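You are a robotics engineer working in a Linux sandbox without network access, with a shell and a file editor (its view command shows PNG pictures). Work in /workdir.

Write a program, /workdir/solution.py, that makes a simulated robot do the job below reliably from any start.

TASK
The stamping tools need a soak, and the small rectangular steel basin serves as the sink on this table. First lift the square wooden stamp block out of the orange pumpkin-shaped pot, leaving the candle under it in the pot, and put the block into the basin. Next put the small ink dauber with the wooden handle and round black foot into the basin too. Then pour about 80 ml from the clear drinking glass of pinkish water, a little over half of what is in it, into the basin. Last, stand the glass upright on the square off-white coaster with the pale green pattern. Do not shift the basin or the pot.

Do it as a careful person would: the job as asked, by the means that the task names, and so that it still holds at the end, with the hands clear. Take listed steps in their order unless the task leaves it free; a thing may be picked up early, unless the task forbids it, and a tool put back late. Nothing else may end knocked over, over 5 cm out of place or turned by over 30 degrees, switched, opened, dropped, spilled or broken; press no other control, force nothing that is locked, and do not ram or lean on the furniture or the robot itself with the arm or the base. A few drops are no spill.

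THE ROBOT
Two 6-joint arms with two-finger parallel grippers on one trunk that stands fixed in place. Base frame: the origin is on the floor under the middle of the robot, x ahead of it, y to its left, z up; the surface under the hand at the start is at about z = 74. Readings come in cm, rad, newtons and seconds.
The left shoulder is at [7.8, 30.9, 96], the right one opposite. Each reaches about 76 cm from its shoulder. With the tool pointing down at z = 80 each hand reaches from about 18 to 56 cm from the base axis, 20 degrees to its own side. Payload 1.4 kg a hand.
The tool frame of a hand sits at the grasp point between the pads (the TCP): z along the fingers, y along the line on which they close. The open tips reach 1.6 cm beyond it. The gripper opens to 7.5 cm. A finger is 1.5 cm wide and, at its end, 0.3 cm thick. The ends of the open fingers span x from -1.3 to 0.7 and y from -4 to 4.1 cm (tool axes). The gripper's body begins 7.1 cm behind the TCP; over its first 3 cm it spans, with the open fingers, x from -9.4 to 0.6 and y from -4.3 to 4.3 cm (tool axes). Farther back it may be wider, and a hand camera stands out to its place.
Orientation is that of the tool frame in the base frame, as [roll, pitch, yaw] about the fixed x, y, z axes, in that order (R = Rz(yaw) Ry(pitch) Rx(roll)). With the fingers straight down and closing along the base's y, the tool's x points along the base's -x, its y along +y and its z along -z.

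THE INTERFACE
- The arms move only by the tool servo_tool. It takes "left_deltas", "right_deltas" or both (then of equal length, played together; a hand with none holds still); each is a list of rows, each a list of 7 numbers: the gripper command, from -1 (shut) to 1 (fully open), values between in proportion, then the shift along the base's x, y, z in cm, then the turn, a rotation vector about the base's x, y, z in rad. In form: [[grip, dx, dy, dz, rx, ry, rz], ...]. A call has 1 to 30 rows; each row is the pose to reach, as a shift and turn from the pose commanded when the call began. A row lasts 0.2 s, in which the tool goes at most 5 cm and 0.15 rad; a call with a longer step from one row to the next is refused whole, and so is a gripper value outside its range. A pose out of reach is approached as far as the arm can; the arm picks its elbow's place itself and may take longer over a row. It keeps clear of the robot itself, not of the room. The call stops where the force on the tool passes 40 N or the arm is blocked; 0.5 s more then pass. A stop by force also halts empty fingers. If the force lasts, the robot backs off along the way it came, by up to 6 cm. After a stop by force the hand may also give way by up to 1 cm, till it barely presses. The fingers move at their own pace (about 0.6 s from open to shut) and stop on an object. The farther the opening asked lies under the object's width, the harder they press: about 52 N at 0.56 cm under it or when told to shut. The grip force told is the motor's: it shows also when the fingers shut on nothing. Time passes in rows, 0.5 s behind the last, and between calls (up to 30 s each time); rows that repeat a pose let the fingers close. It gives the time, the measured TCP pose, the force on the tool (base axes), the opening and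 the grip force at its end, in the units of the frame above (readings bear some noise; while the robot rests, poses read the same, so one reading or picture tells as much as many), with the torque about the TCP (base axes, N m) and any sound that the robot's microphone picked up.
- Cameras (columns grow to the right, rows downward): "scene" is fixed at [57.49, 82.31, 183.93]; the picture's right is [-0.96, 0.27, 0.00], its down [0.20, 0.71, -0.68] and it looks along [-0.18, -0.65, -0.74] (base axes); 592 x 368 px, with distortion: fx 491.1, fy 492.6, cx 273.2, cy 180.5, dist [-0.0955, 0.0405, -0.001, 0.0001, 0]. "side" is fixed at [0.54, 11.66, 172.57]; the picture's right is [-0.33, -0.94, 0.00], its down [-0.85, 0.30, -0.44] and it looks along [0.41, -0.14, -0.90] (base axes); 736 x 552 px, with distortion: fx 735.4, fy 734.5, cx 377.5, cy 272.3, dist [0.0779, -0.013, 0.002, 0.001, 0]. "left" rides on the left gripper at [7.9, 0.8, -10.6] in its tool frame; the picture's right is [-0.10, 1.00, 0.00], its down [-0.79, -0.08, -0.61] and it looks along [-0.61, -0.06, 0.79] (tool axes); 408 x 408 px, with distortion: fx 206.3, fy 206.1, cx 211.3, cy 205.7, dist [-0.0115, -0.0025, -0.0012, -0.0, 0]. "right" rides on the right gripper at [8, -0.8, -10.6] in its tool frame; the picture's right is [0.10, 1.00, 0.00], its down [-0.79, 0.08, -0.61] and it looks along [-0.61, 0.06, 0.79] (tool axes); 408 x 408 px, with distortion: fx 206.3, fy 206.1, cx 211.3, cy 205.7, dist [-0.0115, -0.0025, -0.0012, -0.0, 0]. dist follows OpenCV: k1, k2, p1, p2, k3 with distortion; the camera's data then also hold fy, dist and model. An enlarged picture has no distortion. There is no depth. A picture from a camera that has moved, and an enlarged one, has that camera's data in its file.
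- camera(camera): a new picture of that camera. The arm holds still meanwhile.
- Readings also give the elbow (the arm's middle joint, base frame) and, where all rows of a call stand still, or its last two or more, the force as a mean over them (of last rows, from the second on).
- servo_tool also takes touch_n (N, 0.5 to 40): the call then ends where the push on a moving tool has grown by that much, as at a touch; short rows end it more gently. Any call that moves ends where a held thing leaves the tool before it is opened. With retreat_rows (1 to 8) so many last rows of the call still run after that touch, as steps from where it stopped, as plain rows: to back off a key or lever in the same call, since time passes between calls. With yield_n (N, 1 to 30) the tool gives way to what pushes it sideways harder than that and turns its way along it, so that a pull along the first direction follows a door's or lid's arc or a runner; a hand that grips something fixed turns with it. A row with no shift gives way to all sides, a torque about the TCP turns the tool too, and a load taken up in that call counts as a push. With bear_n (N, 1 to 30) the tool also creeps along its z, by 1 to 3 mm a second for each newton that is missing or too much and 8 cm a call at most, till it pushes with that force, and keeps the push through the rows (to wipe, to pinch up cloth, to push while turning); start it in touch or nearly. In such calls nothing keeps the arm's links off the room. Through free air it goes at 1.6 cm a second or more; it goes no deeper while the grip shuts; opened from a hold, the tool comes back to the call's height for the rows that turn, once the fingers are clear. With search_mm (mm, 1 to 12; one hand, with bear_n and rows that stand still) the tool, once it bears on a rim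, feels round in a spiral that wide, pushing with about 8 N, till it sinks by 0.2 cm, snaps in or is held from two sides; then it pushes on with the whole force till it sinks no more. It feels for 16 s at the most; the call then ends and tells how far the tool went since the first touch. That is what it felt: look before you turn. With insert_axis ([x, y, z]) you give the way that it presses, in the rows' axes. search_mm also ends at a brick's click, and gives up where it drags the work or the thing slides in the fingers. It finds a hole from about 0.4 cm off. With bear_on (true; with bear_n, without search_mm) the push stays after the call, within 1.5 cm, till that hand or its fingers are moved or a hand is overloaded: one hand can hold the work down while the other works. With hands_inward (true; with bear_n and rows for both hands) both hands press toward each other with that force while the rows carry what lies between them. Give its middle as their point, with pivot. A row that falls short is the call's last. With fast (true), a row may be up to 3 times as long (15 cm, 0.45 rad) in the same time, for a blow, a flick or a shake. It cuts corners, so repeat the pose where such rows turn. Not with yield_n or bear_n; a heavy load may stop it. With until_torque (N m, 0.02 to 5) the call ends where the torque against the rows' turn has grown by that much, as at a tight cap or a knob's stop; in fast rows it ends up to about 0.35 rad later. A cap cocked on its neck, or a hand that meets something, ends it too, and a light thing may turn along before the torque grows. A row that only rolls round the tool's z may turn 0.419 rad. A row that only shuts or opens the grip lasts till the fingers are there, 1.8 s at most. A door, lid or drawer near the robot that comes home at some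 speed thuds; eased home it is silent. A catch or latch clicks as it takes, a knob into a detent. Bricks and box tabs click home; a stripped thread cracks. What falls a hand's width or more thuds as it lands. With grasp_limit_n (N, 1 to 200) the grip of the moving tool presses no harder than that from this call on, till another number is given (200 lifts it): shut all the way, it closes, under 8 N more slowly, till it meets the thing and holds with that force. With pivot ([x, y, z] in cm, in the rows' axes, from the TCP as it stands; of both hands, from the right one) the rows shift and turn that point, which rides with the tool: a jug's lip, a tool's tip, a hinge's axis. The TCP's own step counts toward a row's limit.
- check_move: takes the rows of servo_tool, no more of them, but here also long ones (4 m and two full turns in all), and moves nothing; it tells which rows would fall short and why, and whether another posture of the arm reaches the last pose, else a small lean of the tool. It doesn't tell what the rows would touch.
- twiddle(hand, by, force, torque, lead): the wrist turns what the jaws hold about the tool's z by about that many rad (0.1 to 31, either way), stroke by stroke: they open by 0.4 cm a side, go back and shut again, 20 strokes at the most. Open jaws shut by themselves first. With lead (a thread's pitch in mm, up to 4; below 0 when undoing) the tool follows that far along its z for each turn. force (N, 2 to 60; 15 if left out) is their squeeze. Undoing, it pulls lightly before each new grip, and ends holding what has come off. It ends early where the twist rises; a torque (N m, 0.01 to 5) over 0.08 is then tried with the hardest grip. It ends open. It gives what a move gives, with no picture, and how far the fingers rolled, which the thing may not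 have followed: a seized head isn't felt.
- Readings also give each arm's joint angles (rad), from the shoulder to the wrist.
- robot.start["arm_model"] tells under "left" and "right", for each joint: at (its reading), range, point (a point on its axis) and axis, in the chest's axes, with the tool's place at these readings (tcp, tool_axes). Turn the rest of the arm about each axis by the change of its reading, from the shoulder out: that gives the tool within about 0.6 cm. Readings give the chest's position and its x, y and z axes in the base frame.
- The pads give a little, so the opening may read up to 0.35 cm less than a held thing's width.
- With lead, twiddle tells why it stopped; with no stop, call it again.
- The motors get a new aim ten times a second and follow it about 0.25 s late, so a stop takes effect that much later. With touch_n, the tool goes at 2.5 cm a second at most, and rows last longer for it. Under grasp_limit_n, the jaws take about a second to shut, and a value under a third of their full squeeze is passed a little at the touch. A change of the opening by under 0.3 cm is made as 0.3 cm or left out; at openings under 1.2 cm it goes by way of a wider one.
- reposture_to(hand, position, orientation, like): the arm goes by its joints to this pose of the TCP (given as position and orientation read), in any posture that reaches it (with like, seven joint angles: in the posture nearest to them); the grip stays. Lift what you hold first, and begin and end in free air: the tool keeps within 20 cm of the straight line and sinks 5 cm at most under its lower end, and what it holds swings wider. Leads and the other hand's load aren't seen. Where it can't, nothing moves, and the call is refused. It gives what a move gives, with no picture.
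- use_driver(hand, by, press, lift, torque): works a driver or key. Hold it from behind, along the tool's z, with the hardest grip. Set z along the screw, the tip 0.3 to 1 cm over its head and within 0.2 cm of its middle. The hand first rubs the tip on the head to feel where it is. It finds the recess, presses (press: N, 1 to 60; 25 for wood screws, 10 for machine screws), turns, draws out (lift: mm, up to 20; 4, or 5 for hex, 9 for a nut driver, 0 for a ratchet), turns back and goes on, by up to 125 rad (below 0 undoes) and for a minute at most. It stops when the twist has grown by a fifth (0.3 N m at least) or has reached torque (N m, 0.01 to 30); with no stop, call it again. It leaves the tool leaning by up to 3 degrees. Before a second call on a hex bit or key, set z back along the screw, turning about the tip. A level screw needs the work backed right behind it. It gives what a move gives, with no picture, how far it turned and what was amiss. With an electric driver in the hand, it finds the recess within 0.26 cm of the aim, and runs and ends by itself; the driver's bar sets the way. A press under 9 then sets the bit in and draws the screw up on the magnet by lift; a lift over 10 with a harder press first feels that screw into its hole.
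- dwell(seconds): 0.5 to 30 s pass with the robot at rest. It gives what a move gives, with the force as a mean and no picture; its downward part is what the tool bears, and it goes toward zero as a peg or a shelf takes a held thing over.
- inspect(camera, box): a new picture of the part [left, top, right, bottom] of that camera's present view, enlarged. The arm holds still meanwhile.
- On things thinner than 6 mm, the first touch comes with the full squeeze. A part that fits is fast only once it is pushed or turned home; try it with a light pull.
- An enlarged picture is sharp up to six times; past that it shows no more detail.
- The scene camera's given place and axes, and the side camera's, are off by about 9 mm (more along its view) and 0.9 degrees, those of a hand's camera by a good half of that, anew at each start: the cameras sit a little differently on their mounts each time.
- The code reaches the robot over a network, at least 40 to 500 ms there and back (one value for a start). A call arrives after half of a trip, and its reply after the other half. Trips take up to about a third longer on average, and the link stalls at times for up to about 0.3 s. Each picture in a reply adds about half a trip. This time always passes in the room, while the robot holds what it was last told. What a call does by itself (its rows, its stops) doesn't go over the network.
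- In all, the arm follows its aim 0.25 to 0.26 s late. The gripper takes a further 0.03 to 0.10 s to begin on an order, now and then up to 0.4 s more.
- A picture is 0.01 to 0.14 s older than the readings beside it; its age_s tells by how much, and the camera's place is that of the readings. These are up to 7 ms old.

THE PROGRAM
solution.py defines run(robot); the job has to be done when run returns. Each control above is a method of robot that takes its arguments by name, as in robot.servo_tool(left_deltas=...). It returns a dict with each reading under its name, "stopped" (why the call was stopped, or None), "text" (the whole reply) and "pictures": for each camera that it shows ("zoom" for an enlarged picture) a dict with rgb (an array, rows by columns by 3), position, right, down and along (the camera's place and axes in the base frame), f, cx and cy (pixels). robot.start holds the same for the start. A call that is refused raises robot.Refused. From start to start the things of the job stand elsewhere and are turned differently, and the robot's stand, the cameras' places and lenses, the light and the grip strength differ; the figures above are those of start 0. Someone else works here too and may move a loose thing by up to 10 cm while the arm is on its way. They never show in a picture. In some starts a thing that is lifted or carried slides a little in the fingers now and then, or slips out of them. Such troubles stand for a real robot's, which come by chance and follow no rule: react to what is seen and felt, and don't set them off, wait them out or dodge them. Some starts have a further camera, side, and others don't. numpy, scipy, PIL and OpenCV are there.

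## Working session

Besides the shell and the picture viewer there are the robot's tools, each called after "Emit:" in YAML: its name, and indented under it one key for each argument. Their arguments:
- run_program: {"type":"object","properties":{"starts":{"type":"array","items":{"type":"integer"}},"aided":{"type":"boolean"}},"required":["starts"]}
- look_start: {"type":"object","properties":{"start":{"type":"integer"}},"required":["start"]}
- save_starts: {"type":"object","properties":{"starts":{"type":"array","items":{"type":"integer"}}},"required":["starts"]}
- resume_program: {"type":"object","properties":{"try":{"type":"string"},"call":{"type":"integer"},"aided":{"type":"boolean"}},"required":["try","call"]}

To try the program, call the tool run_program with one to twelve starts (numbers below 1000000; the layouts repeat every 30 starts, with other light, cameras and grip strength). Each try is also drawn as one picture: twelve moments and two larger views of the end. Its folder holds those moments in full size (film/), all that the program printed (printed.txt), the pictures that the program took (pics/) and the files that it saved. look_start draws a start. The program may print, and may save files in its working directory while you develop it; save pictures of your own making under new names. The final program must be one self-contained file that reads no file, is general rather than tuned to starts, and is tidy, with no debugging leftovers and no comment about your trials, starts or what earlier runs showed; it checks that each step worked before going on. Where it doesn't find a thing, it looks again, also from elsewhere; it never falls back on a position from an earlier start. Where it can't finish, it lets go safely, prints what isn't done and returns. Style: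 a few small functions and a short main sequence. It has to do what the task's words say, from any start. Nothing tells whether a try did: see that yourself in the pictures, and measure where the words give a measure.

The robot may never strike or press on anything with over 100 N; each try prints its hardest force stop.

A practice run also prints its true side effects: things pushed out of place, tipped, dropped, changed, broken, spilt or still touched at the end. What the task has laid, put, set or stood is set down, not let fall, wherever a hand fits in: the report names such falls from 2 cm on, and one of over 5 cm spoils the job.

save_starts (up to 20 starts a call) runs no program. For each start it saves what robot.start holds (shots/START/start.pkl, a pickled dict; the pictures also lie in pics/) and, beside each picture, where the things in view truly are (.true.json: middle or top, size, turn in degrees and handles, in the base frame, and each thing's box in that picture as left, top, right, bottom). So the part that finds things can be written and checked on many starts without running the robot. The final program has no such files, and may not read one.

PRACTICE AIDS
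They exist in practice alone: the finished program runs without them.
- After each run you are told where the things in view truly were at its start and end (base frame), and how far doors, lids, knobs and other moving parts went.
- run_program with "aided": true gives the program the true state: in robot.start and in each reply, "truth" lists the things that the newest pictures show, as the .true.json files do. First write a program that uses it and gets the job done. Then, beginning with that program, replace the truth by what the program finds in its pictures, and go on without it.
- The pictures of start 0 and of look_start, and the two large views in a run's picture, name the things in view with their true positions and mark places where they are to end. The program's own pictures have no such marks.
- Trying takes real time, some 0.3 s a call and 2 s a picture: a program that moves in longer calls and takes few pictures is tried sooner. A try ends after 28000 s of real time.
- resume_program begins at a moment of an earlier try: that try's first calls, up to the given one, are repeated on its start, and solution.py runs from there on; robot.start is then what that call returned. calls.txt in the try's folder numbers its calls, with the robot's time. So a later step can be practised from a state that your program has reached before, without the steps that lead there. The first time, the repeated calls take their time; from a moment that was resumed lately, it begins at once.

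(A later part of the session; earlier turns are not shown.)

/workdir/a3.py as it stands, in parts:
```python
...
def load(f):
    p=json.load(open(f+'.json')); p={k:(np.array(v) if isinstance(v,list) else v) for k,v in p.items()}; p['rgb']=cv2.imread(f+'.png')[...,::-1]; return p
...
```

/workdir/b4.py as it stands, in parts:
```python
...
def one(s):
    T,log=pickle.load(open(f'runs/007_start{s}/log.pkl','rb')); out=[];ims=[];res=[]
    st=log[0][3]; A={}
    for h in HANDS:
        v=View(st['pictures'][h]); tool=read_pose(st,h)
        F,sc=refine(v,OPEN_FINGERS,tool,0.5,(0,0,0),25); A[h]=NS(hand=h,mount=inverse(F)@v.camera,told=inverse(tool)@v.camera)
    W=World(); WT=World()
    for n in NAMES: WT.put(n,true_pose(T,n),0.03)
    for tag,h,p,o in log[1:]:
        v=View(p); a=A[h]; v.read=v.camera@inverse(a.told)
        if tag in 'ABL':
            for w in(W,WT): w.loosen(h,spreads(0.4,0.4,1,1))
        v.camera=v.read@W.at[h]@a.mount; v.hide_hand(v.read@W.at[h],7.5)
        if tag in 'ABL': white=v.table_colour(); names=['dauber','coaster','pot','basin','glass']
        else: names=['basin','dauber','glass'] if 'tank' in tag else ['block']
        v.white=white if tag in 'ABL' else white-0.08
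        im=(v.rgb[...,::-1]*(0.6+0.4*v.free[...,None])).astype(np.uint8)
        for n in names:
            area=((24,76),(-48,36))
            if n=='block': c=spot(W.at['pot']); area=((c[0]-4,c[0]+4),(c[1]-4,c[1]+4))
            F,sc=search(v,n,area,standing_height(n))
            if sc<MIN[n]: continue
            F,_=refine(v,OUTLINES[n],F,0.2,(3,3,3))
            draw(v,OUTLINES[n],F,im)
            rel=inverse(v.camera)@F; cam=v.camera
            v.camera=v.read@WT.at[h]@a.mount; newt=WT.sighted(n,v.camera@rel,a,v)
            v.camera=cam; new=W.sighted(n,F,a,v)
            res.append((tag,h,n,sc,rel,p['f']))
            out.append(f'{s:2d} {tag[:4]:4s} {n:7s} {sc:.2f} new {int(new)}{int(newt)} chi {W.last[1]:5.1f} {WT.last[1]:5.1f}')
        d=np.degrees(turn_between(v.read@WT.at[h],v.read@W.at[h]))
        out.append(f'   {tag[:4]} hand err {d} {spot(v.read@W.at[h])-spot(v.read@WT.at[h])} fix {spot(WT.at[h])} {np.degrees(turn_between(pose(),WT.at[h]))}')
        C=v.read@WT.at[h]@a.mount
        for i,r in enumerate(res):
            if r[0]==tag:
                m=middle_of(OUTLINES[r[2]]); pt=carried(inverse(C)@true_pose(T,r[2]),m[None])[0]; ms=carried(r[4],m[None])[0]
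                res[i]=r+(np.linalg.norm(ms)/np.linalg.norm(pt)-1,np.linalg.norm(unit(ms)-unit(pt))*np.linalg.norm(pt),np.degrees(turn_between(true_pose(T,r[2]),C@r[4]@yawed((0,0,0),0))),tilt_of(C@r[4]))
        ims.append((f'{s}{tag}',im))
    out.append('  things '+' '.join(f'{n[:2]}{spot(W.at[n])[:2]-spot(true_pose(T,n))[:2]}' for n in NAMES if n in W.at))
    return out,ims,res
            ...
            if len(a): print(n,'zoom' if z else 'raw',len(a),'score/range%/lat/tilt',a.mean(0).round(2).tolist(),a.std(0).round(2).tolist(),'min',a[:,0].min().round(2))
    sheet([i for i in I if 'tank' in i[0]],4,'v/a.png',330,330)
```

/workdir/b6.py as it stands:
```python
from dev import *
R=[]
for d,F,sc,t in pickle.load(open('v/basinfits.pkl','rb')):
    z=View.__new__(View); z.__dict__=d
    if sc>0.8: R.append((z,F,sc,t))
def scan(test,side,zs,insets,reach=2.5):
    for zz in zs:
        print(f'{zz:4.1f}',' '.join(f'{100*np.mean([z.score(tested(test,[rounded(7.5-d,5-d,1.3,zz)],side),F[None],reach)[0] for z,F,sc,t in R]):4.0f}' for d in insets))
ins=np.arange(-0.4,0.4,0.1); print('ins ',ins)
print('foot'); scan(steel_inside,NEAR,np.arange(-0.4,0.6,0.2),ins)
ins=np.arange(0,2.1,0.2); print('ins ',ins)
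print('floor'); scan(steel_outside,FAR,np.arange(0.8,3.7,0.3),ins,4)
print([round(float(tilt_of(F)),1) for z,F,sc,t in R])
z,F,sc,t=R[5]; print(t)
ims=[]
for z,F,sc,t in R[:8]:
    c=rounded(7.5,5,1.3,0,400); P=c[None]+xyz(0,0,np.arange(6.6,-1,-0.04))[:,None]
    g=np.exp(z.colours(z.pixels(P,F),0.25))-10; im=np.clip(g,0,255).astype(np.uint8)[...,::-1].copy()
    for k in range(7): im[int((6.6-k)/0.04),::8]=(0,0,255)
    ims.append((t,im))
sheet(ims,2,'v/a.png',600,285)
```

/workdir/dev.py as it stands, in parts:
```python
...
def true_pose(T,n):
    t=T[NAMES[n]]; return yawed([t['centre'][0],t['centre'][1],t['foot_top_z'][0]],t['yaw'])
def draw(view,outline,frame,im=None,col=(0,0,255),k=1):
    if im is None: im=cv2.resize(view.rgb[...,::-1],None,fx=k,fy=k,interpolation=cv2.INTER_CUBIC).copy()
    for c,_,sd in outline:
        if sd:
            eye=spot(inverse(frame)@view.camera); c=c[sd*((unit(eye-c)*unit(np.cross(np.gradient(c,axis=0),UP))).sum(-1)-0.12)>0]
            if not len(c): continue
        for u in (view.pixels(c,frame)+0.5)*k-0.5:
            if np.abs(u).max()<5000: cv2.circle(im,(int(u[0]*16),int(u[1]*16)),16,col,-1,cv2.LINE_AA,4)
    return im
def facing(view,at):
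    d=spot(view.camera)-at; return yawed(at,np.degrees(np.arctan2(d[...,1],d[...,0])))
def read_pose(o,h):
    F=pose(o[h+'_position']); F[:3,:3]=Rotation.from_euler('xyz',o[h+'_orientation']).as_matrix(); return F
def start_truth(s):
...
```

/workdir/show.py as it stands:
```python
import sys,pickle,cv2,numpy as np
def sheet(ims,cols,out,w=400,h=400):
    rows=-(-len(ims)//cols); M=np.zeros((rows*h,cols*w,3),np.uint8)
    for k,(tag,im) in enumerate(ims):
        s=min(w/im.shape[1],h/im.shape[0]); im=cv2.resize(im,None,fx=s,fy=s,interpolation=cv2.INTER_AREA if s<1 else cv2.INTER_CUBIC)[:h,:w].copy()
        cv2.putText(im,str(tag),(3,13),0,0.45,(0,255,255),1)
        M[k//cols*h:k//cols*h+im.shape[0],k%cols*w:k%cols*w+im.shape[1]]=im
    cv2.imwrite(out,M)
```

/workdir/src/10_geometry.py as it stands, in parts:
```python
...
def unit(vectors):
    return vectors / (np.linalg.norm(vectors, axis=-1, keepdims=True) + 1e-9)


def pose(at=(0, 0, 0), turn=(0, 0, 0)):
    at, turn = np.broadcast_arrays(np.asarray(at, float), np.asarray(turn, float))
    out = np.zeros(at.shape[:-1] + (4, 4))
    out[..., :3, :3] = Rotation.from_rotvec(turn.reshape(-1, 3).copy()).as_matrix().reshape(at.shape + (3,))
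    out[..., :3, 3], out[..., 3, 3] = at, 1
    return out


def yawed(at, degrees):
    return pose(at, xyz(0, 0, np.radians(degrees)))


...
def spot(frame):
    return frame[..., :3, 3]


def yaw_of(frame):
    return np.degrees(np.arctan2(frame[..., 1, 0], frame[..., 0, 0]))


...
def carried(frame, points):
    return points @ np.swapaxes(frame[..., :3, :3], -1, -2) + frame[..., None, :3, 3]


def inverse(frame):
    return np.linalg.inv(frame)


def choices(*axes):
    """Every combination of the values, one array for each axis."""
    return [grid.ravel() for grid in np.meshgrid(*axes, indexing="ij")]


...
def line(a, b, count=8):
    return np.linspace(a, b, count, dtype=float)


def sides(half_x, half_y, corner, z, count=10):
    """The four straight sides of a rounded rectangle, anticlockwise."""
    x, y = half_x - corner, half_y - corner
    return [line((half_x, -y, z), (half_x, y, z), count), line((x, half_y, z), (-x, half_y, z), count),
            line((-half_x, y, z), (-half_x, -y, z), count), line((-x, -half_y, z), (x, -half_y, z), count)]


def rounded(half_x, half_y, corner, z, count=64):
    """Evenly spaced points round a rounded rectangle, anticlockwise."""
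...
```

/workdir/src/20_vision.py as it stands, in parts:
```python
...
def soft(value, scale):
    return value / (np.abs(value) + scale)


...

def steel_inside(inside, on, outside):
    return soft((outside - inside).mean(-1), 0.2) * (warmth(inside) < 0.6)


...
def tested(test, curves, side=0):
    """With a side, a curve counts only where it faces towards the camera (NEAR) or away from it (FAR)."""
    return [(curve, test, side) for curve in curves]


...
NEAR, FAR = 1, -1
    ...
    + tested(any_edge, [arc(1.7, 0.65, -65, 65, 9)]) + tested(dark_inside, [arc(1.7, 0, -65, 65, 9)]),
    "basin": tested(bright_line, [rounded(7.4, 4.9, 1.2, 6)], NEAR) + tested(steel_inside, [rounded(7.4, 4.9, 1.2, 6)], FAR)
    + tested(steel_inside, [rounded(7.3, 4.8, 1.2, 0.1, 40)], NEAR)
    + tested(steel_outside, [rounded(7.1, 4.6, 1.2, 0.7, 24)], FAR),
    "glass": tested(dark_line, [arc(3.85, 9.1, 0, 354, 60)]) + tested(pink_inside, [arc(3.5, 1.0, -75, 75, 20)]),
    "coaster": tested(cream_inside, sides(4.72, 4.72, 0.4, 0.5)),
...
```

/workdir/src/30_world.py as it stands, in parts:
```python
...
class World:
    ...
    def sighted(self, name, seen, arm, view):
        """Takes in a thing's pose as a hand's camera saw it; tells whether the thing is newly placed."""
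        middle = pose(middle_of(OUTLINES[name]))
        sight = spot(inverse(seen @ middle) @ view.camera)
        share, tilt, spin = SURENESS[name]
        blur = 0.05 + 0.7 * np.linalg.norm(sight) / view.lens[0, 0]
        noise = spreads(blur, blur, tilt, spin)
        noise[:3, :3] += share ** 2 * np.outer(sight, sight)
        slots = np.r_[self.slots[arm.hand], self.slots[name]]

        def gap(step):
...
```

View /workdir/v/a.png

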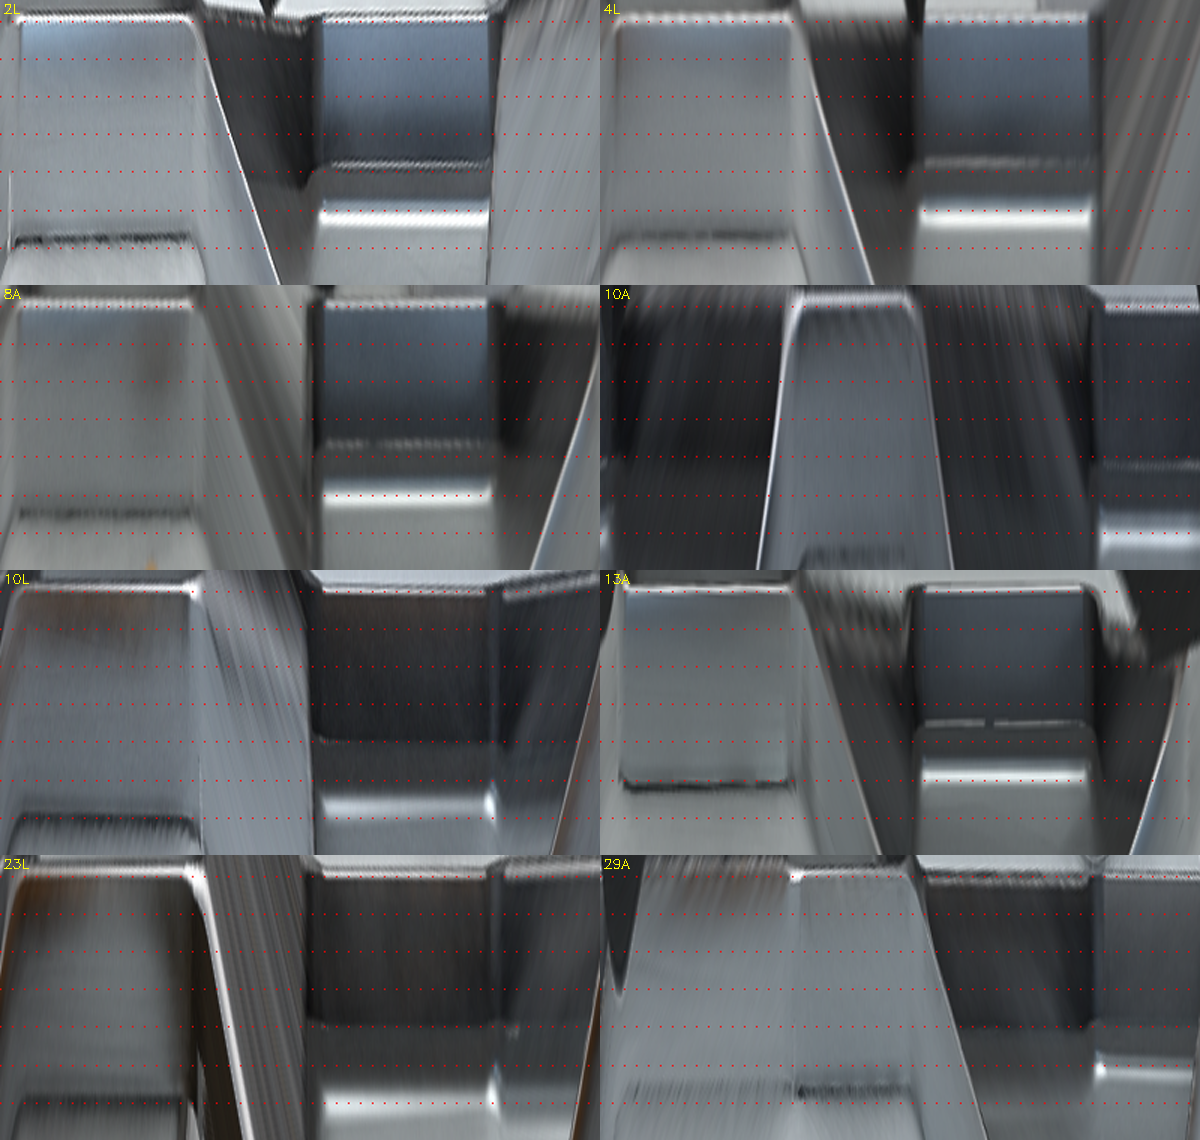

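```bash
cd /workdir && cat >> b6.py <<'E'
def dark_foot(inside,on,outside): return soft((outside-on).mean(-1),0.15)
ins=np.arange(-0.2,0.5,0.1); print('ins ',ins)
for r in (2.5,5,8): print('foot',r); scan(dark_foot,NEAR,np.arange(-0.2,0.9,0.2),ins,r)
E
python3 b6.py | tail -22
```

```text
ins  [-0.2 -0.1  0.   0.1  0.2  0.3  0.4]
foot 2.5
-0.2   46   49   41   41   16  -11  -16
 0.0   52   45   44   15  -18  -20  -33
 0.2   51   45   11  -19  -33  -46  -42
 0.4   43    4  -24  -47  -50  -47  -37
 0.6    1  -38  -51  -54  -49  -41  -46
 0.8  -47  -52  -55  -49  -53  -43  -29
foot 5
-0.2   61   66   67   60   52   31    7
 0.0   67   70   65   55   30    3  -14
 0.2   73   70   57   29   -2  -20  -37
 0.4   73   58   26   -6  -29  -51  -57
 0.6   58   22  -13  -40  -58  -64  -62
 0.8   18  -23  -51  -64  -69  -67  -64
foot 8
-0.2   68   73   76   76   73   64   50
 0.0   74   77   78   76   67   52   28
 0.2   78   80   78   70   52   26    4
 0.4   81   79   72   52   24   -1  -21
 0.6   80   72   51   20   -7  -30  -49
 0.8   72   48   15  -14  -39  -55  -64
```

```bash
cd /workdir && python3 - <<'E'
s=open('src/20_vision.py').read()
a=s.index('    "basin": tested(bright_line'); b=s.index('    "glass": tested(')
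s=s[:a]+'''    "basin": tested(bright_line, [rounded(7.4, 4.9, 1.2, 6)], NEAR) + tested(steel_inside, [rounded(7.5, 5, 1.3, 6)], FAR)
    + tested(dark_foot, [rounded(7.55, 5.05, 1.3, 0.05, 32)], NEAR)
    + tested(steel_outside, [rounded(6.7, 4.2, 1.0, 2.1, 16)], FAR),
'''+s[b:]
s=s.replace('''def steel_inside(''','''def dark_foot(inside, on, outside):
    return soft((outside - on).mean(-1), 0.2)


def steel_inside(''')
open('src/20_vision.py','w').write(s)
E
time python3 b4.py | grep -v "hand err"
```

```text
 2 A    basin   0.57 new 11 chi  26.8  30.1
 2 B    basin   0.55 new 11 chi  31.4  39.4
 2 L    basin   0.53 new 11 chi  11.1  13.6
 2 L    glass   0.37 new 01 chi  22.9  11.1
  things bl[0.2 0.6] da[ 1.  -0.6] ba[1.6 0.1] gl[ 2.6 -1.4] co[ 1.6 -1. ] po[-0.4  0.3]
 4 A    basin   0.49 new 11 chi  12.6  32.3
 4 A    glass   0.27 new 11 chi  12.5  23.7
  things bl[2.4 0.4] da[ 1.9 -0.1] ba[ 3.1 -0.3] gl[ 3.5 -1.1] co[ 1.6 -0.4] po[1.9 0.4]
  things bl[1.9 0.8] da[1.6 0.4] ba[2.5 0. ] gl[ 1.5 -0.1] co[0.9 0.7] po[1.6 0.8]
10 A    pot     0.64 new 11 chi   7.5  39.8
10 L    pot     0.80 new 01 chi   4.2   0.3
  things bl[1.8 3.9] da[1.5 3.7] ba[1.8 3.5] gl[2.  2.9] co[1.4 3.3] po[1.2 3.8]
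  things bl[1.9 1.5] da[0.5 1.2] ba[0.4 1.1] gl[-0.5  0.6] co[-0.3  1.2] po[1.7 1.6]
20 A    basin   0.60 new 11 chi  30.0  50.0
20 L    basin   0.75 new 11 chi  17.3  23.8
20 L    glass   0.39 new 01 chi   5.2   1.7
20 Lcle basin   0.63 new 11 chi  11.1  11.7
  things bl[2.  0.9] da[0.6 1.2] ba[ 2.3 -0. ] gl[ 2.1 -1.5] co[ 1.4 -0.1] po[1.8 0.6]
23 Acle basin   0.73 new 11 chi  55.6  72.9
  things bl[-2.  -2.6] da[ 0.4 -3.1] ba[-0.9 -3.7] gl[ 2.2 -1.6] co[ 1.  -2.9] po[-2.5 -3.1]
29 A    basin   0.61 new 11 chi  28.9  43.0
29 A    glass   0.36 new 11 chi  19.2  32.9
29 L    basin   0.78 new 01 chi  35.6  17.5
  things bl[3.  1.3] da[ 2.2 -0.1] ba[4.  0.2] gl[ 5.7 -1.3] co[ 2.6 -0.6] po[2.3 1.2]
block zoom 8 score/range%/lat/tilt [0.86, 2.2, 0.14, 1.98] [0.01, 0.99, 0.04, 0.66] min 0.83
dauber raw 22 score/range%/lat/tilt [0.78, 1.44, 0.34, 3.42] [0.07, 3.19, 0.14, 3.44] min 0.57
dauber zoom 5 score/range%/lat/tilt [0.78, -2.01, 0.26, 1.97] [0.11, 2.71, 0.11, 1.15] min 0.6
basin raw 22 score/range%/lat/tilt [0.65, 5.13, 1.34, 4.79] [0.11, 11.26, 3.25, 3.33] min 0.46
basin zoom 15 score/range%/lat/tilt [0.69, 0.94, 0.54, 2.46] [0.13, 2.18, 0.42, 1.62] min 0.47
glass raw 22 score/range%/lat/tilt [0.41, 3.09, 0.81, 3.19] [0.1, 4.52, 0.81, 2.18] min 0.22
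glass zoom 4 score/range%/lat/tilt [0.43, 1.76, 0.88, 3.53] [0.13, 2.94, 0.8, 1.52] min 0.29
coaster raw 15 score/range%/lat/tilt [0.83, -0.78, 0.25, 2.15] [0.02, 0.78, 0.14, 1.29] min 0.8
pot raw 18 score/range%/lat/tilt [0.77, -0.17, 0.44, 5.17] [0.11, 4.18, 0.57, 2.04] min 0.47
real	1m4.216s
user	1m57.283s
sys	0m7.537s
```

View /workdir/v/a.png

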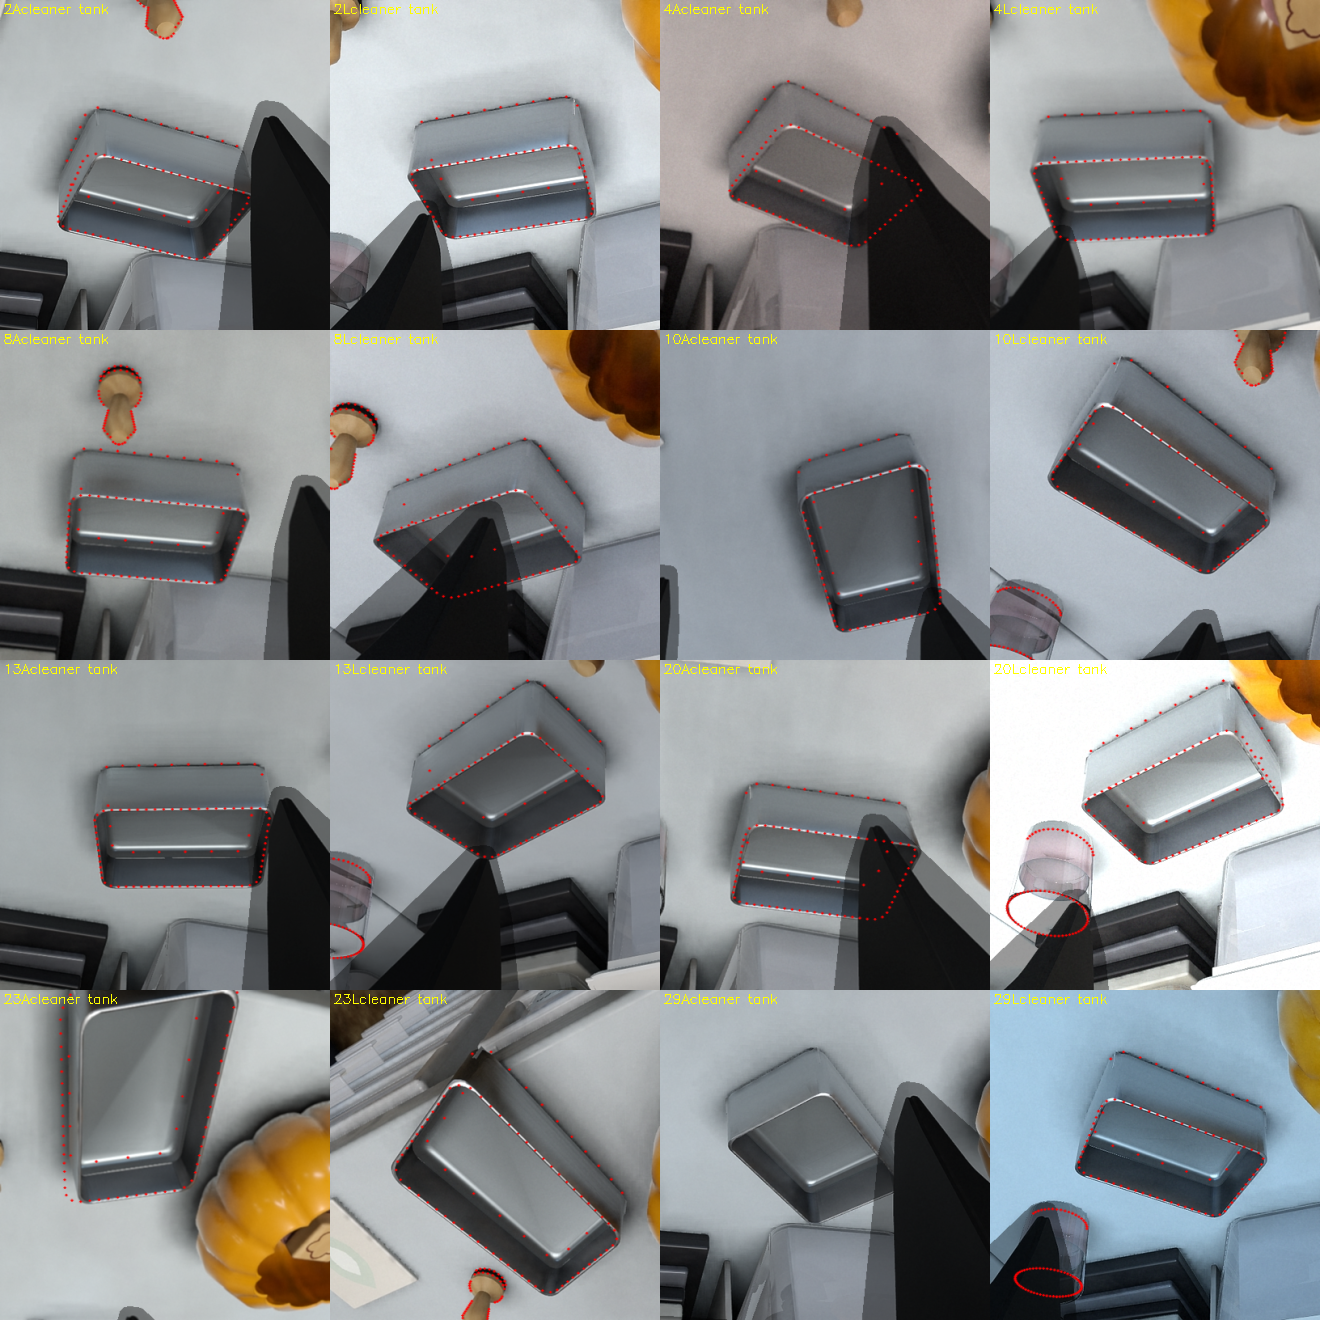

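```bash
cd /workdir && cat > src/20_vision.py <<'E'
# ---------------------------------------------------------------- seeing
# A thing is found by laying its outline over a picture and scoring the contrast along it. Each test
# gets the log colours just inside, on and just outside the outline.

def soft(value, scale):
    return value / (np.abs(value) + scale)


def warmth(colour):
    return colour[..., 0] - colour[..., 2]


def pinkness(colour):
    return colour[..., 0] + colour[..., 2] - 2 * colour[..., 1]


def any_edge(inside, on, outside):
    return soft(np.abs(inside - on).mean(-1) + np.abs(outside - on).mean(-1), 0.2)


def dark_line(inside, on, outside):
    return soft(np.maximum((np.minimum(inside, outside) - on).mean(-1), -0.03), 0.15)


def bright_line(inside, on, outside):
    return soft(np.maximum((on - np.maximum(inside, outside)).mean(-1), -0.03), 0.08)


def dark_inside(inside, on, outside):
    return soft((outside - inside).mean(-1), 0.5)


def dark_foot(inside, on, outside):
    return soft((outside - on).mean(-1), 0.2)


def steel_inside(inside, on, outside):
    return soft((outside - inside).mean(-1), 0.25) * (warmth(inside) < 0.6)


def steel_outside(inside, on, outside):
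    return steel_inside(outside, on, inside)


def wood_inside(inside, on, outside):
    return soft(warmth(inside) - warmth(outside), 0.3)


def cream_inside(inside, on, outside):
    return soft(warmth(inside) - warmth(outside), 0.04) * (np.abs(inside - outside).max(-1) < 0.45)


def pink_inside(inside, on, outside):
    return soft(pinkness(inside - outside), 0.06) * (np.abs(warmth(inside - outside)) < 0.3)


def orange_edge(inside, on, outside):
    return any_edge(inside, on, outside) * (np.minimum(warmth(inside), warmth(outside)) > 1)


ALL, NEAR, FAR = 0, 1, -1


class Outline:
    """Anticlockwise curves on a thing, each with its test and the side of the thing on which it counts."""

    def __init__(self, detail, *parts):
        curves = [curve for _, _, group in parts for curve in group]
        counts = [sum(map(len, group)) for _, _, group in parts]
        self.detail, self.tests, self.ends = detail, [part[0] for part in parts], np.cumsum(counts)[:-1]
        self.side = np.repeat([part[1] for part in parts], counts)
        self.points = np.concatenate(curves)
        self.along = unit(np.concatenate([np.gradient(curve, axis=0) for curve in curves]))
        self.middle = (self.points.min(0) + self.points.max(0)) / 2


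def mirrored(*curves):
    return [*curves] + [curve[::-1] * (1, -1, 1) for curve in curves]


def flower(z):
    angle = np.linspace(0, 2 * np.pi, 40, endpoint=False)
    radius = 1.1 + 0.58 * np.abs(np.cos(2.5 * angle)) ** 0.85
    return xyz(radius * np.cos(angle), radius * np.sin(angle), z)


OPEN_FINGERS = Outline(0.1, (dark_inside, ALL, mirrored(
    line((0.6, 4.55, -1.0), (0.6, 4.09, 1.2)), line((0.6, 4.03, 1.5), (0.6, 3.89, 1.5), 3),
    line((0.4, 3.85, 1.4), (-1.1, 3.85, 1.3), 5), line((-1.5, 3.85, 1.0), (-3.4, 3.85, -1.0)))))
# A thing's frame lies in the middle of its foot; round things face the camera with their x.
OUTLINES = {
    "pot": Outline(0.45, (orange_edge, ALL, [arc(6.2, 11.4)]), (wood_inside, ALL, mirrored(arc(8.8, 6, 65, 115, 9)))),
    "block": Outline(0.12, (any_edge, ALL, sides(1.95, 1.95, 0.3, 2.4)), (dark_line, ALL, [flower(2.4)])),
    "dauber": Outline(0.15, (wood_inside, ALL, mirrored(line((0, 0.86, 3.6), (0, 1.15, 5.9)), arc(1.65, 1.25, 85, 130, 5),
                                                        line((0, 1.05, 6.2), (0, 0.62, 6.9), 3), arc(0.55, 7, 130, 175, 3))),
                      (any_edge, ALL, [arc(1.7, 0.65, -65, 65, 9)]), (dark_inside, ALL, [arc(1.7, 0, -65, 65, 9)])),
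    "basin": Outline(0.17, (bright_line, NEAR, [rounded(7.4, 4.9, 1.2, 6)]), (steel_inside, FAR, [rounded(7.5, 5, 1.3, 6)]),
                     (dark_foot, NEAR, [rounded(7.55, 5.05, 1.3, 0.05, 32)]),
                     (steel_outside, FAR, [rounded(6.7, 4.2, 1.0, 2.1, 16)])),
    "glass": Outline(0.16, (dark_line, ALL, [arc(3.85, 9.1, 0, 354, 60)]), (pink_inside, ALL, [arc(3.5, 1.0, -75, 75, 20)])),
    "coaster": Outline(0.2, (cream_inside, ALL, sides(4.72, 4.72, 0.4, 0.5))),
}
# Colours as ranges of brightness, warmth and pinkness against the table's (natural logs), and the
# share of a patch that should show them.
BARE = ((-0.45, -0.05, -0.04), (0.15, 0.04, 0.04), 0.55)
STEEL = ((-1.4, -0.13, -0.06), (0.25, 0.08, 0.06), 0.8)
SHADED_STEEL = ((-1.7, -0.15, -0.07), (-0.12, 0.25, 0.07), 0.55)
ORANGE = ((-1.6, 1.0, -2.5), (0.4, 3.5, 0), 0.8)
WOOD = ((-1.3, 0.3, -0.3), (0.2, 0.95, 0.02), 0.8)
PINK = ((-1.0, -0.06, 0.03), (-0.02, 0.3, 0.3), 0.6)
CREAM = ((-0.15, 0.035, -0.05), (0.35, 0.17, 0.035), 0.8)
PATCHES = {
    "pot": [(arc(7.4, 10.1, count=16), ORANGE)],
    "block": [(arc(0.55, 2.4, count=6), WOOD)],
    "dauber": [(line((0, 0, 1.8), (0, 0, 6.5)), WOOD), (arc(2.6, 3.5, 60, 300, 12) * (1.8, 1, 1), BARE)],
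    "basin": [(rounded(5.5, 3, 0.8, 6, 16), STEEL), (rounded(12, 9.5, 2, 1, 16), BARE), (rounded(6.7, 4.2, 1, 5.6, 16), SHADED_STEEL)],
    "glass": [(np.concatenate([arc(3.5, z, -55, 55, 6) for z in (1.4, 2.1)]), PINK)],
    "coaster": [(rounded(3.9, 3.9, 0.4, 0.6, 16), CREAM), (rounded(5.9, 5.9, 1, 0, 16), BARE)],
}
SYMMETRY = {"block": 360, "basin": 180, "coaster": 90}
GRAIN = {"pot": 1.0, "block": 0.35, "dauber": 0.5, "basin": 0.9, "glass": 0.5, "coaster": 1.0}
FINGER = np.array([(0.7, 0, 1.6), (0.7, 0.3, 1.6), (-1.1, 0, 1.5), (0.7, 0.9, -1), (-3.4, 0, -1),
                   (-9.4, 0, -4), (0.7, 0, -7), (0.7, 3.6, -7), (0.7, 2.2, -3.3)])


def sample(image, pixels, border=cv2.BORDER_CONSTANT):
    flat = pixels.reshape(-1, pixels.shape[-2], 2).astype(np.float32)
    parts = [cv2.remap(image, flat[k:k + 30000], None, cv2.INTER_LINEAR, borderMode=border)
             for k in range(0, len(flat), 30000)]
    return np.concatenate(parts).reshape(pixels.shape[:-1] + image.shape[2:])


class View:
    """One picture with its camera."""

    def __init__(self, picture):
        self.lens = np.array([[picture["f"], 0, picture["cx"]],
                              [0, picture.get("fy", picture["f"]), picture["cy"]], [0, 0, 1]])
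        self.rgb = np.ascontiguousarray(picture["rgb"])
        if picture.get("dist") is not None:
            self.rgb = cv2.undistort(self.rgb, self.lens, np.asarray(picture["dist"], float))
        self.camera = pose(picture["position"])
        self.camera[:3, :3] = np.column_stack([picture["right"], picture["down"], picture["along"]])
        self.free = np.ones(self.rgb.shape[:2], np.float32)
        self.blurred = {}
        self.white = None

    def pixels(self, points, frame=np.eye(4)):
        seen = carried(inverse(self.camera) @ frame, points) @ self.lens.T
        return (seen[..., :2] / np.maximum(seen[..., 2:], 0.5)).astype(np.float32)

    def scale(self, point):
        """Pixels to the centimetre at that point."""
        return self.lens[0, 0] / np.linalg.norm(point - spot(self.camera))

    def hide(self, points, frame):
        hull = cv2.convexHull(np.round(self.pixels(points, frame)).astype(np.int32))
        cv2.fillConvexPoly(self.free, hull, 0)
        cv2.polylines(self.free, [hull], True, 0, round(self.lens[0, 0] / 40))

    def hide_hand(self, tool, width):
        for side in (1, -1):
            self.hide((FINGER + (0, width / 2, 0)) * (1, side, 1), tool)
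        self.hide(xyz(*choices([-9.4, 0.6], [-9, 9], [-5.5, -10])), tool)

    def colours(self, pixels, blur):
        blur = round(blur * 4) / 4
        if blur not in self.blurred:
            self.blurred[blur] = np.log(cv2.GaussianBlur(self.rgb.astype(np.float32), (0, 0), blur) + 10)
        return sample(self.blurred[blur], pixels, cv2.BORDER_REPLICATE)

    def table_colour(self):
        pixels = self.pixels(xyz(*choices(np.arange(33, 62), np.arange(-42, 32), TABLE)))
        found = self.colours(pixels, 1)[sample(self.free, pixels) > 0.5]
        found = found[np.abs(warmth(found)) < 0.35]
        return np.median(found[found[:, 1] > np.percentile(found[:, 1], 85) - 0.35], 0)

    def likeness(self, patches, frames):
        """From 0 to 1, how far the patches show their colours at each of the frames."""
        result = 1.0
        for points, (low, high, share) in patches:
            pixels = self.pixels(points, frames)
            colour, free = self.colours(pixels, 1) - self.white, sample(self.free, pixels)
            tone = xyz(colour[..., 1], warmth(colour), pinkness(colour))
            hits = (((tone > low) & (tone < high)).all(-1) * free).sum(-1)
            result = result * np.minimum(hits / np.maximum(free.sum(-1), 0.5 * len(points)) / share, 1)
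        return result

    def trace(self, outline, frames):
        """The outline's pixels at each of the frames, their outward directions, and how far each counts."""
        on = self.pixels(outline.points, frames)
        out = unit((self.pixels(outline.points + 0.1 * outline.along, frames) - on)[..., ::-1] * np.float32([-1, 1]))
        sight = unit(spot(inverse(frames) @ self.camera)[:, None] - outline.points)
        faces = (sight * np.cross(outline.along, UP)).sum(-1) - 0.12
        return on, out, np.where(outline.side == ALL, 1, np.clip(0.5 + 10 * outline.side * faces, 0, 1))

    def contrast(self, outline, on, out, reach, offsets):
        """The tests' results across the outline; offsets and reach are in pixels."""
        across = on[..., None, :] + np.float32(offsets)[:, None] * out[..., None, :]
        lead = round(reach / (offsets[1] - offsets[0]))
        found = [test(part[..., :-2 * lead, :], part[..., lead:-lead, :], part[..., 2 * lead:, :])
                 for test, part in zip(outline.tests, np.split(self.colours(across, 0.45 * reach), outline.ends, 1))]
        return np.concatenate(found, 1) * sample(self.free, across[..., lead:-lead, :])

    def score(self, outline, frames, reach):
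        """How well the outline lies on the picture at each of the frames, up to 1."""
        on, out, weight = self.trace(outline, frames)
        found = ndimage.uniform_filter1d(self.contrast(outline, on, out, reach, [-reach, 0, reach])[..., 0], 3)
        shown = np.maximum((weight * sample(self.free, on)).sum(-1), 0.75 * weight.sum(-1))
        return (weight * found * (2 - found)).sum(-1) / shown


def refine(view, outline, frames, shift, turn=(2, 2, 5), rounds=16):
    """Draws each of the frames to the nearest edges that pass the tests; gives the frames and their scores."""
    sight = spot(inverse(frames) @ view.camera) - outline.middle
    scale = view.lens[0, 0] / np.median(np.linalg.norm(sight, axis=1))
    reach = max(1.4, outline.detail * scale)
    stretch = shift * np.eye(3) + 0.02 * sight[:, :, None] * unit(sight)[:, None]

    def moved(steps):
        shifts = np.einsum("...ij,...j->...i", stretch, steps[..., :3])
        return frames @ pose(outline.middle + shifts, steps[..., 3:] * np.radians(turn)) @ pose(-outline.middle)

    steps = np.zeros((len(frames), 6))
    for spread in np.geomspace(max(shift * scale, reach), 0.6 * reach, rounds):
        on, out, weight = view.trace(outline, moved(steps))
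        count = int(5 * spread / reach) + 3
        offsets = np.arange(-count, count + 1) * reach / 2
        pull = np.maximum(view.contrast(outline, on, out, reach, offsets), 0) ** 3 * np.exp(-(offsets[2:-2] / spread) ** 2 / 2)
        miss = pull @ offsets[2:-2] / (pull.sum(-1) + 1e-9)
        weight = weight * soft(pull.sum(-1), 0.02) / (spread ** 2 + miss ** 2)
        slope = ((view.pixels(outline.points, moved(steps + 0.1 * np.eye(6)[:, None])) - on) * out).sum(-1) / 0.1
        normal = np.einsum("ibp,bp,jbp->bij", slope, weight, slope) + np.eye(6)
        steps += 1.3 * np.linalg.solve(normal, (np.einsum("ibp,bp->bi", slope, weight * miss) - steps)[..., None])[..., 0]
    return moved(steps), view.score(outline, moved(steps), reach) - 0.002 * (steps ** 2).sum(1)


def facing(view, at):
    towards = spot(view.camera) - at
    return yawed(at, np.degrees(np.arctan2(towards[..., 1], towards[..., 0])))


def search(view, name, area, height, keep=30):
    """The best fit of a thing that stands at this height somewhere in the area, with its score."""
    grain, outline = GRAIN[name], OUTLINES[name]
    x, y, yaw = choices(np.arange(*area[0], grain), np.arange(*area[1], grain), np.arange(0, SYMMETRY.get(name, 1), 10))
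    at = xyz(x, y, height)
    frames = yawed(at, yaw) if name in SYMMETRY else facing(view, at)
    alike = view.likeness(PATCHES[name], frames)
    likely = np.argsort(-alike)[:min(12000, max(keep, np.sum(alike > 0.4)))]
    frames, at, yaw = frames[likely], at[likely], yaw[likely]
    scores = alike[likely] * view.score(outline, frames, max(1.5, 0.75 * grain * view.scale(at.mean(0))))
    starts = []
    for _ in range(keep):
        starts.append(np.argmax(scores))
        scores[(np.linalg.norm(at - at[starts[-1]], axis=1) < 1.2 * grain) & (np.abs(yaw - yaw[starts[-1]]) < 15)] = -1
    frames, scores = refine(view, outline, frames[starts], 0.7 * grain)
    scores = scores * view.likeness(PATCHES[name], frames)
    return frames[np.argmax(scores)], scores.max()


E
python3 - <<'E'
s=open('/workdir/dev.py').read()
a=s.index('    for c,_,sd in outline:'); b=s.index('    return im\n')
s=s[:a]+'''    on,out,w=view.trace(outline,frame[None])
    for u in (on[0][w[0]>0.5]+0.5)*k-0.5:
        if np.abs(u).max()<5000: cv2.circle(im,(int(u[0]*16),int(u[1]*16)),16,col,-1,cv2.LINE_AA,4)
'''+s[b:]
open('/workdir/dev.py','w').write(s)
s=open('/workdir/src/30_world.py').read()
s=s.replace("middle_of(OUTLINES[name])","OUTLINES[name].middle")
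open('/workdir/src/30_world.py','w').write(s)
s=open('/workdir/b4.py').read()
s=s.replace("middle_of(OUTLINES[r[2]])","OUTLINES[r[2]].middle").replace("F,sc=refine(v,OPEN_FINGERS,tool,0.5,(0,0,0),25);","F=refine(v,OPEN_FINGERS,tool[None],0.6,(0,0,0),25)[0][0];").replace("F,_=refine(v,OUTLINES[n],F,0.2,(3,3,3))","F=refine(v,OUTLINES[n],F[None],0.2,(3,3,3))[0][0]")
s=s.replace("sheet([i for i in I if 'tank' in i[0]],4,'v/a.png',330,330)","sheet([i for i in I if 'tank' in i[0]],4,'v/a.png',330,330); sheet([(t,i[:250]) for t,i in I if len(t)<4][:12],3,'v/b.png',408,250); sheet([(t,i[:250]) for t,i in I if len(t)<4][12:],3,'v/c.png',408,250)")
open('/workdir/b4.py','w').write(s)
E
time python3 b4.py | grep -v "hand err"
```

```text
 2 Lflo block   0.72 new 11 chi   0.0   0.1
  things bl[2.5 0.6] da[ 1.5 -0. ] ba[ 3.  -0.4] gl[ 2.4 -1.4] co[ 1.3 -0.1] po[2.  0.6]
 4 Lflo block   0.68 new 11 chi   0.1   0.1
  things bl[1.9 1.1] da[0.5 0.8] ba[1.7 0.1] gl[ 0.7 -0.6] co[-0.3  1.1] po[1.4 1.1]
 8 Lflo block   0.75 new 11 chi   0.0   0.1
  things bl[2.  0.6] da[1.7 0.3] ba[2.4 0. ] gl[ 1.5 -0.1] co[0.9 0.6] po[1.6 0.6]
10 Lflo block   0.73 new 11 chi   0.0   0.3
  things bl[1.5 3.1] da[0.4 3. ] ba[0.1 2.5] gl[-1.3  1.5] co[-1.7  2.7] po[1.  3.4]
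13 Lflo block   0.73 new 11 chi   0.6   1.8
  things bl[2.6 1.1] da[1.7 0.7] ba[2.1 0.4] gl[ 1.4 -0.4] co[0.6 1.1] po[2.  1.2]
20 Lflo block   0.70 new 11 chi   0.1   0.0
  things bl[2.9 0.6] da[1.7 0.6] ba[ 2.9 -0.2] gl[ 2.6 -1.1] co[1.5 0.1] po[2.5 0.3]
23 A    pot     0.67 new 11 chi   0.5   4.9
23 Lflo block   0.69 new 11 chi   4.3   2.8
  things bl[-3.2 -0.5] da[-0.7 -0.9] ba[-1.9 -1.4] gl[1.3 0.2] co[-0.  -1.7] po[-3.8 -0.9]
29 Lflo block   0.73 new 11 chi   0.4   0.7
  things bl[2.2 0.8] da[0.9 0. ] ba[ 1.9 -0.1] gl[ 2.1 -1. ] co[ 0.8 -0.3] po[1.6 0.6]
block zoom 8 score/range%/lat/tilt [0.72, 1.73, 0.38, 2.24] [0.02, 1.1, 0.15, 0.97] min 0.68
dauber raw 21 score/range%/lat/tilt [0.77, -0.03, 0.38, 2.05] [0.05, 1.98, 0.14, 1.38] min 0.59
dauber zoom 5 score/range%/lat/tilt [0.78, -1.08, 0.28, 1.11] [0.11, 1.39, 0.12, 0.56] min 0.59
basin raw 16 score/range%/lat/tilt [0.62, 2.86, 0.21, 1.82] [0.13, 0.95, 0.13, 0.8] min 0.45
basin zoom 14 score/range%/lat/tilt [0.68, 1.66, 0.09, 0.91] [0.11, 0.54, 0.04, 0.53] min 0.49
glass raw 18 score/range%/lat/tilt [0.38, 1.57, 0.2, 2.38] [0.09, 2.24, 0.1, 0.56] min 0.24
glass zoom 4 score/range%/lat/tilt [0.41, 0.72, 0.08, 0.69] [0.13, 0.51, 0.03, 0.48] min 0.29
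coaster raw 15 score/range%/lat/tilt [0.81, -1.2, 0.16, 1.02] [0.03, 0.84, 0.06, 0.59] min 0.75
pot raw 17 score/range%/lat/tilt [0.75, -0.64, 0.36, 5.11] [0.09, 3.29, 0.46, 1.56] min 0.52
real	0m36.320s
user	1m3.240s
sys	0m6.924s
```

```bash
cd /workdir && sed -i "s/sheet(\[i for i in I if 'tank' in i\[0\]\],4,'v\/a.png',330,330);/sheet([i for i in I if 'tank' in i[0]],4,'v\/a.png',330,330); sheet([(t,i[80:330,80:330]) for t,i in I if 'flower' in t],4,'v\/d.png',330,330);/" b4.py && python3 b4.py >/dev/null
```

```text
(no output)
```

View /workdir/v/d.png

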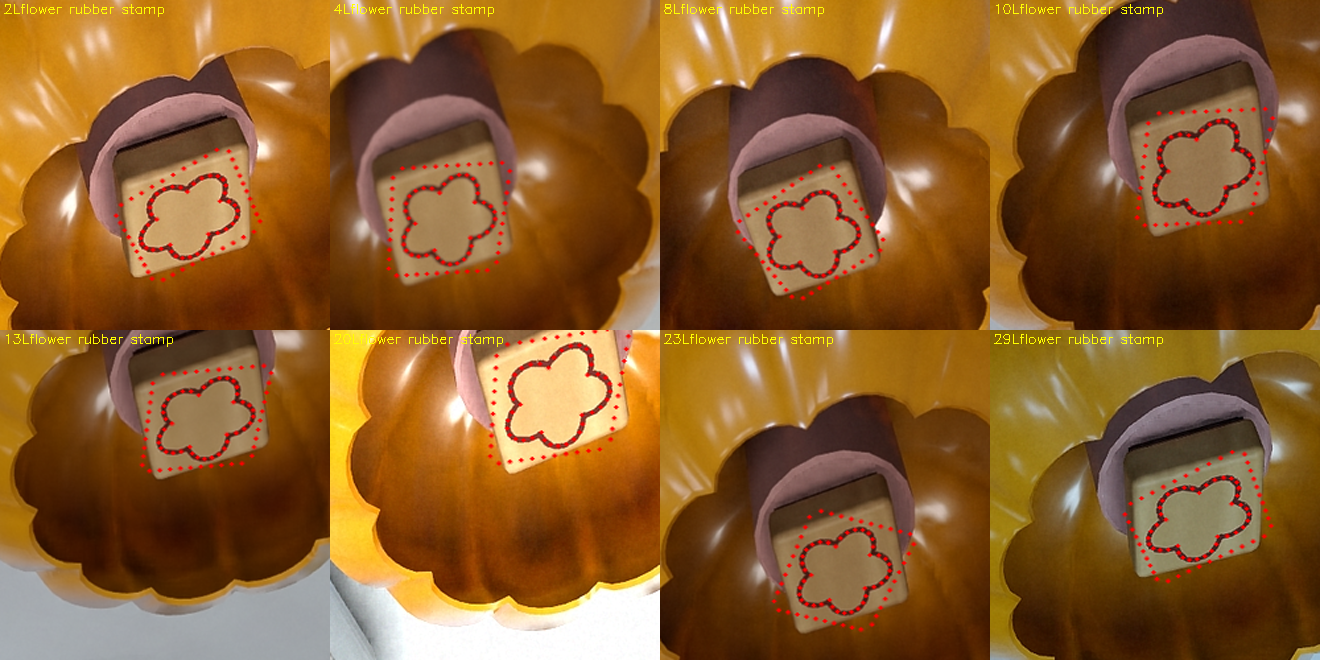

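View /workdir/v/b.png

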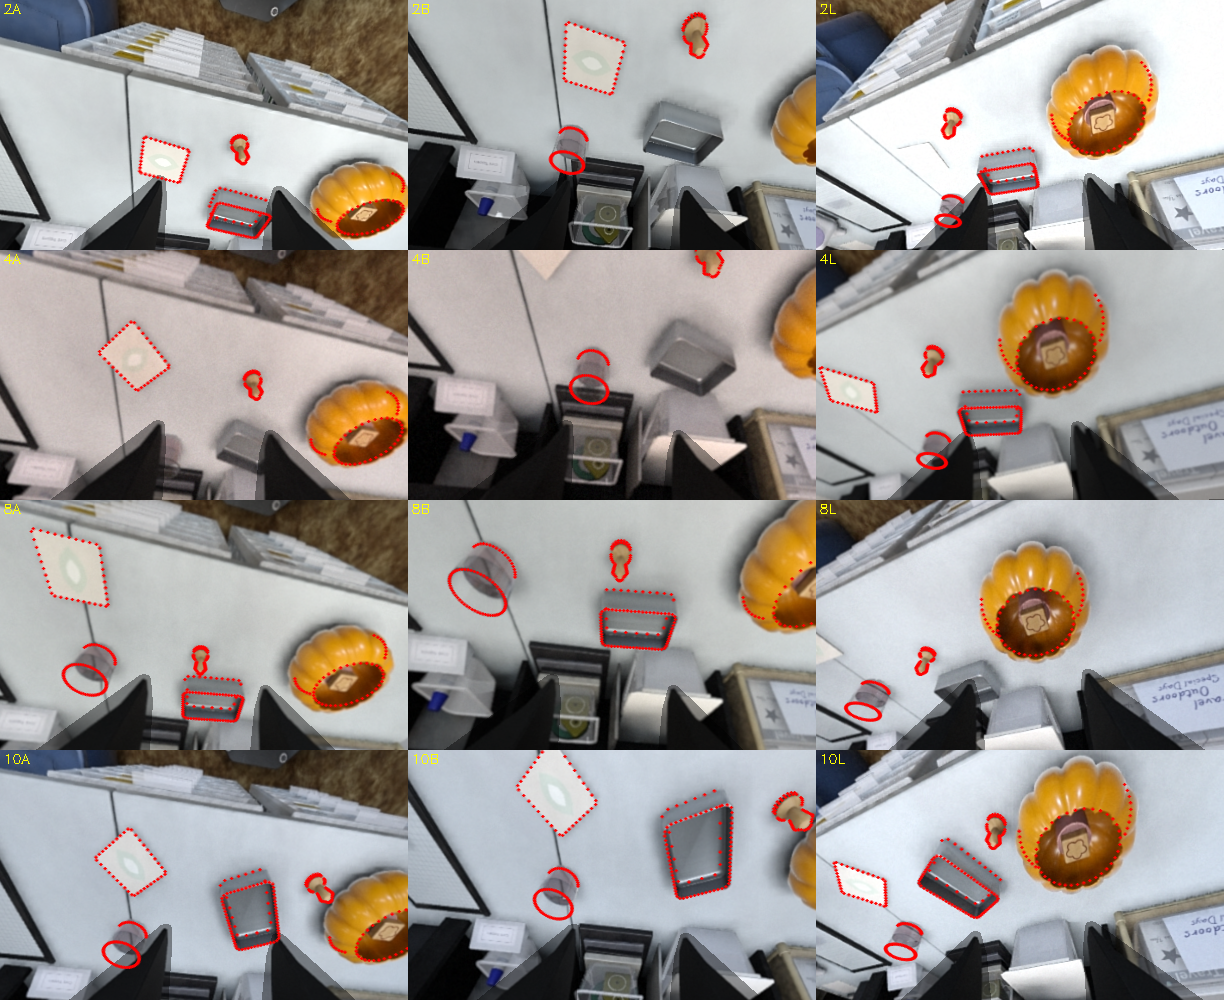

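```bash
cd /workdir && cat > b7.py <<'E'
from dev import *
for s in [2,10]:
    T,log=pickle.load(open(f'runs/007_start{s}/log.pkl','rb'))
    tag,h,p,o=log[-1]; v=View(p); v.white=View(log[-3][2]).table_colour(); c=spot(true_pose(T,'block'))
    F,sc=search(v,'block',((c[0]-5,c[0]+5),(c[1]-5,c[1]+5)),81.5); print(sc,yaw_of(F))
    Fs=F@yawed((0,0,0),np.arange(5)*72.)
    G,S=refine(v,OUTLINES['block'],Fs,0.1); print(S,yaw_of(G),v.score(OUTLINES['block'],Fs,4))
    print(v.score(OUTLINES['block'],Fs,0.26*v.scale(c)))
E
python3 b7.py
```

```text
0.6991102716529284 -144.55291142120996
[0.7  0.73 0.66 0.7  0.7 ] [-144.75  -73.54   -0.31   73.3   143.65] [0.77 0.8  0.86 0.79 0.78]
[0.78 0.79 0.85 0.79 0.78]
0.6849609085397548 -146.04003414498555
[0.7  0.71 0.69 0.73 0.69] [-145.53  -74.29   -1.26   71.24  143.17] [0.76 0.78 0.86 0.79 0.75]
[0.78 0.8  0.85 0.8  0.78]
```

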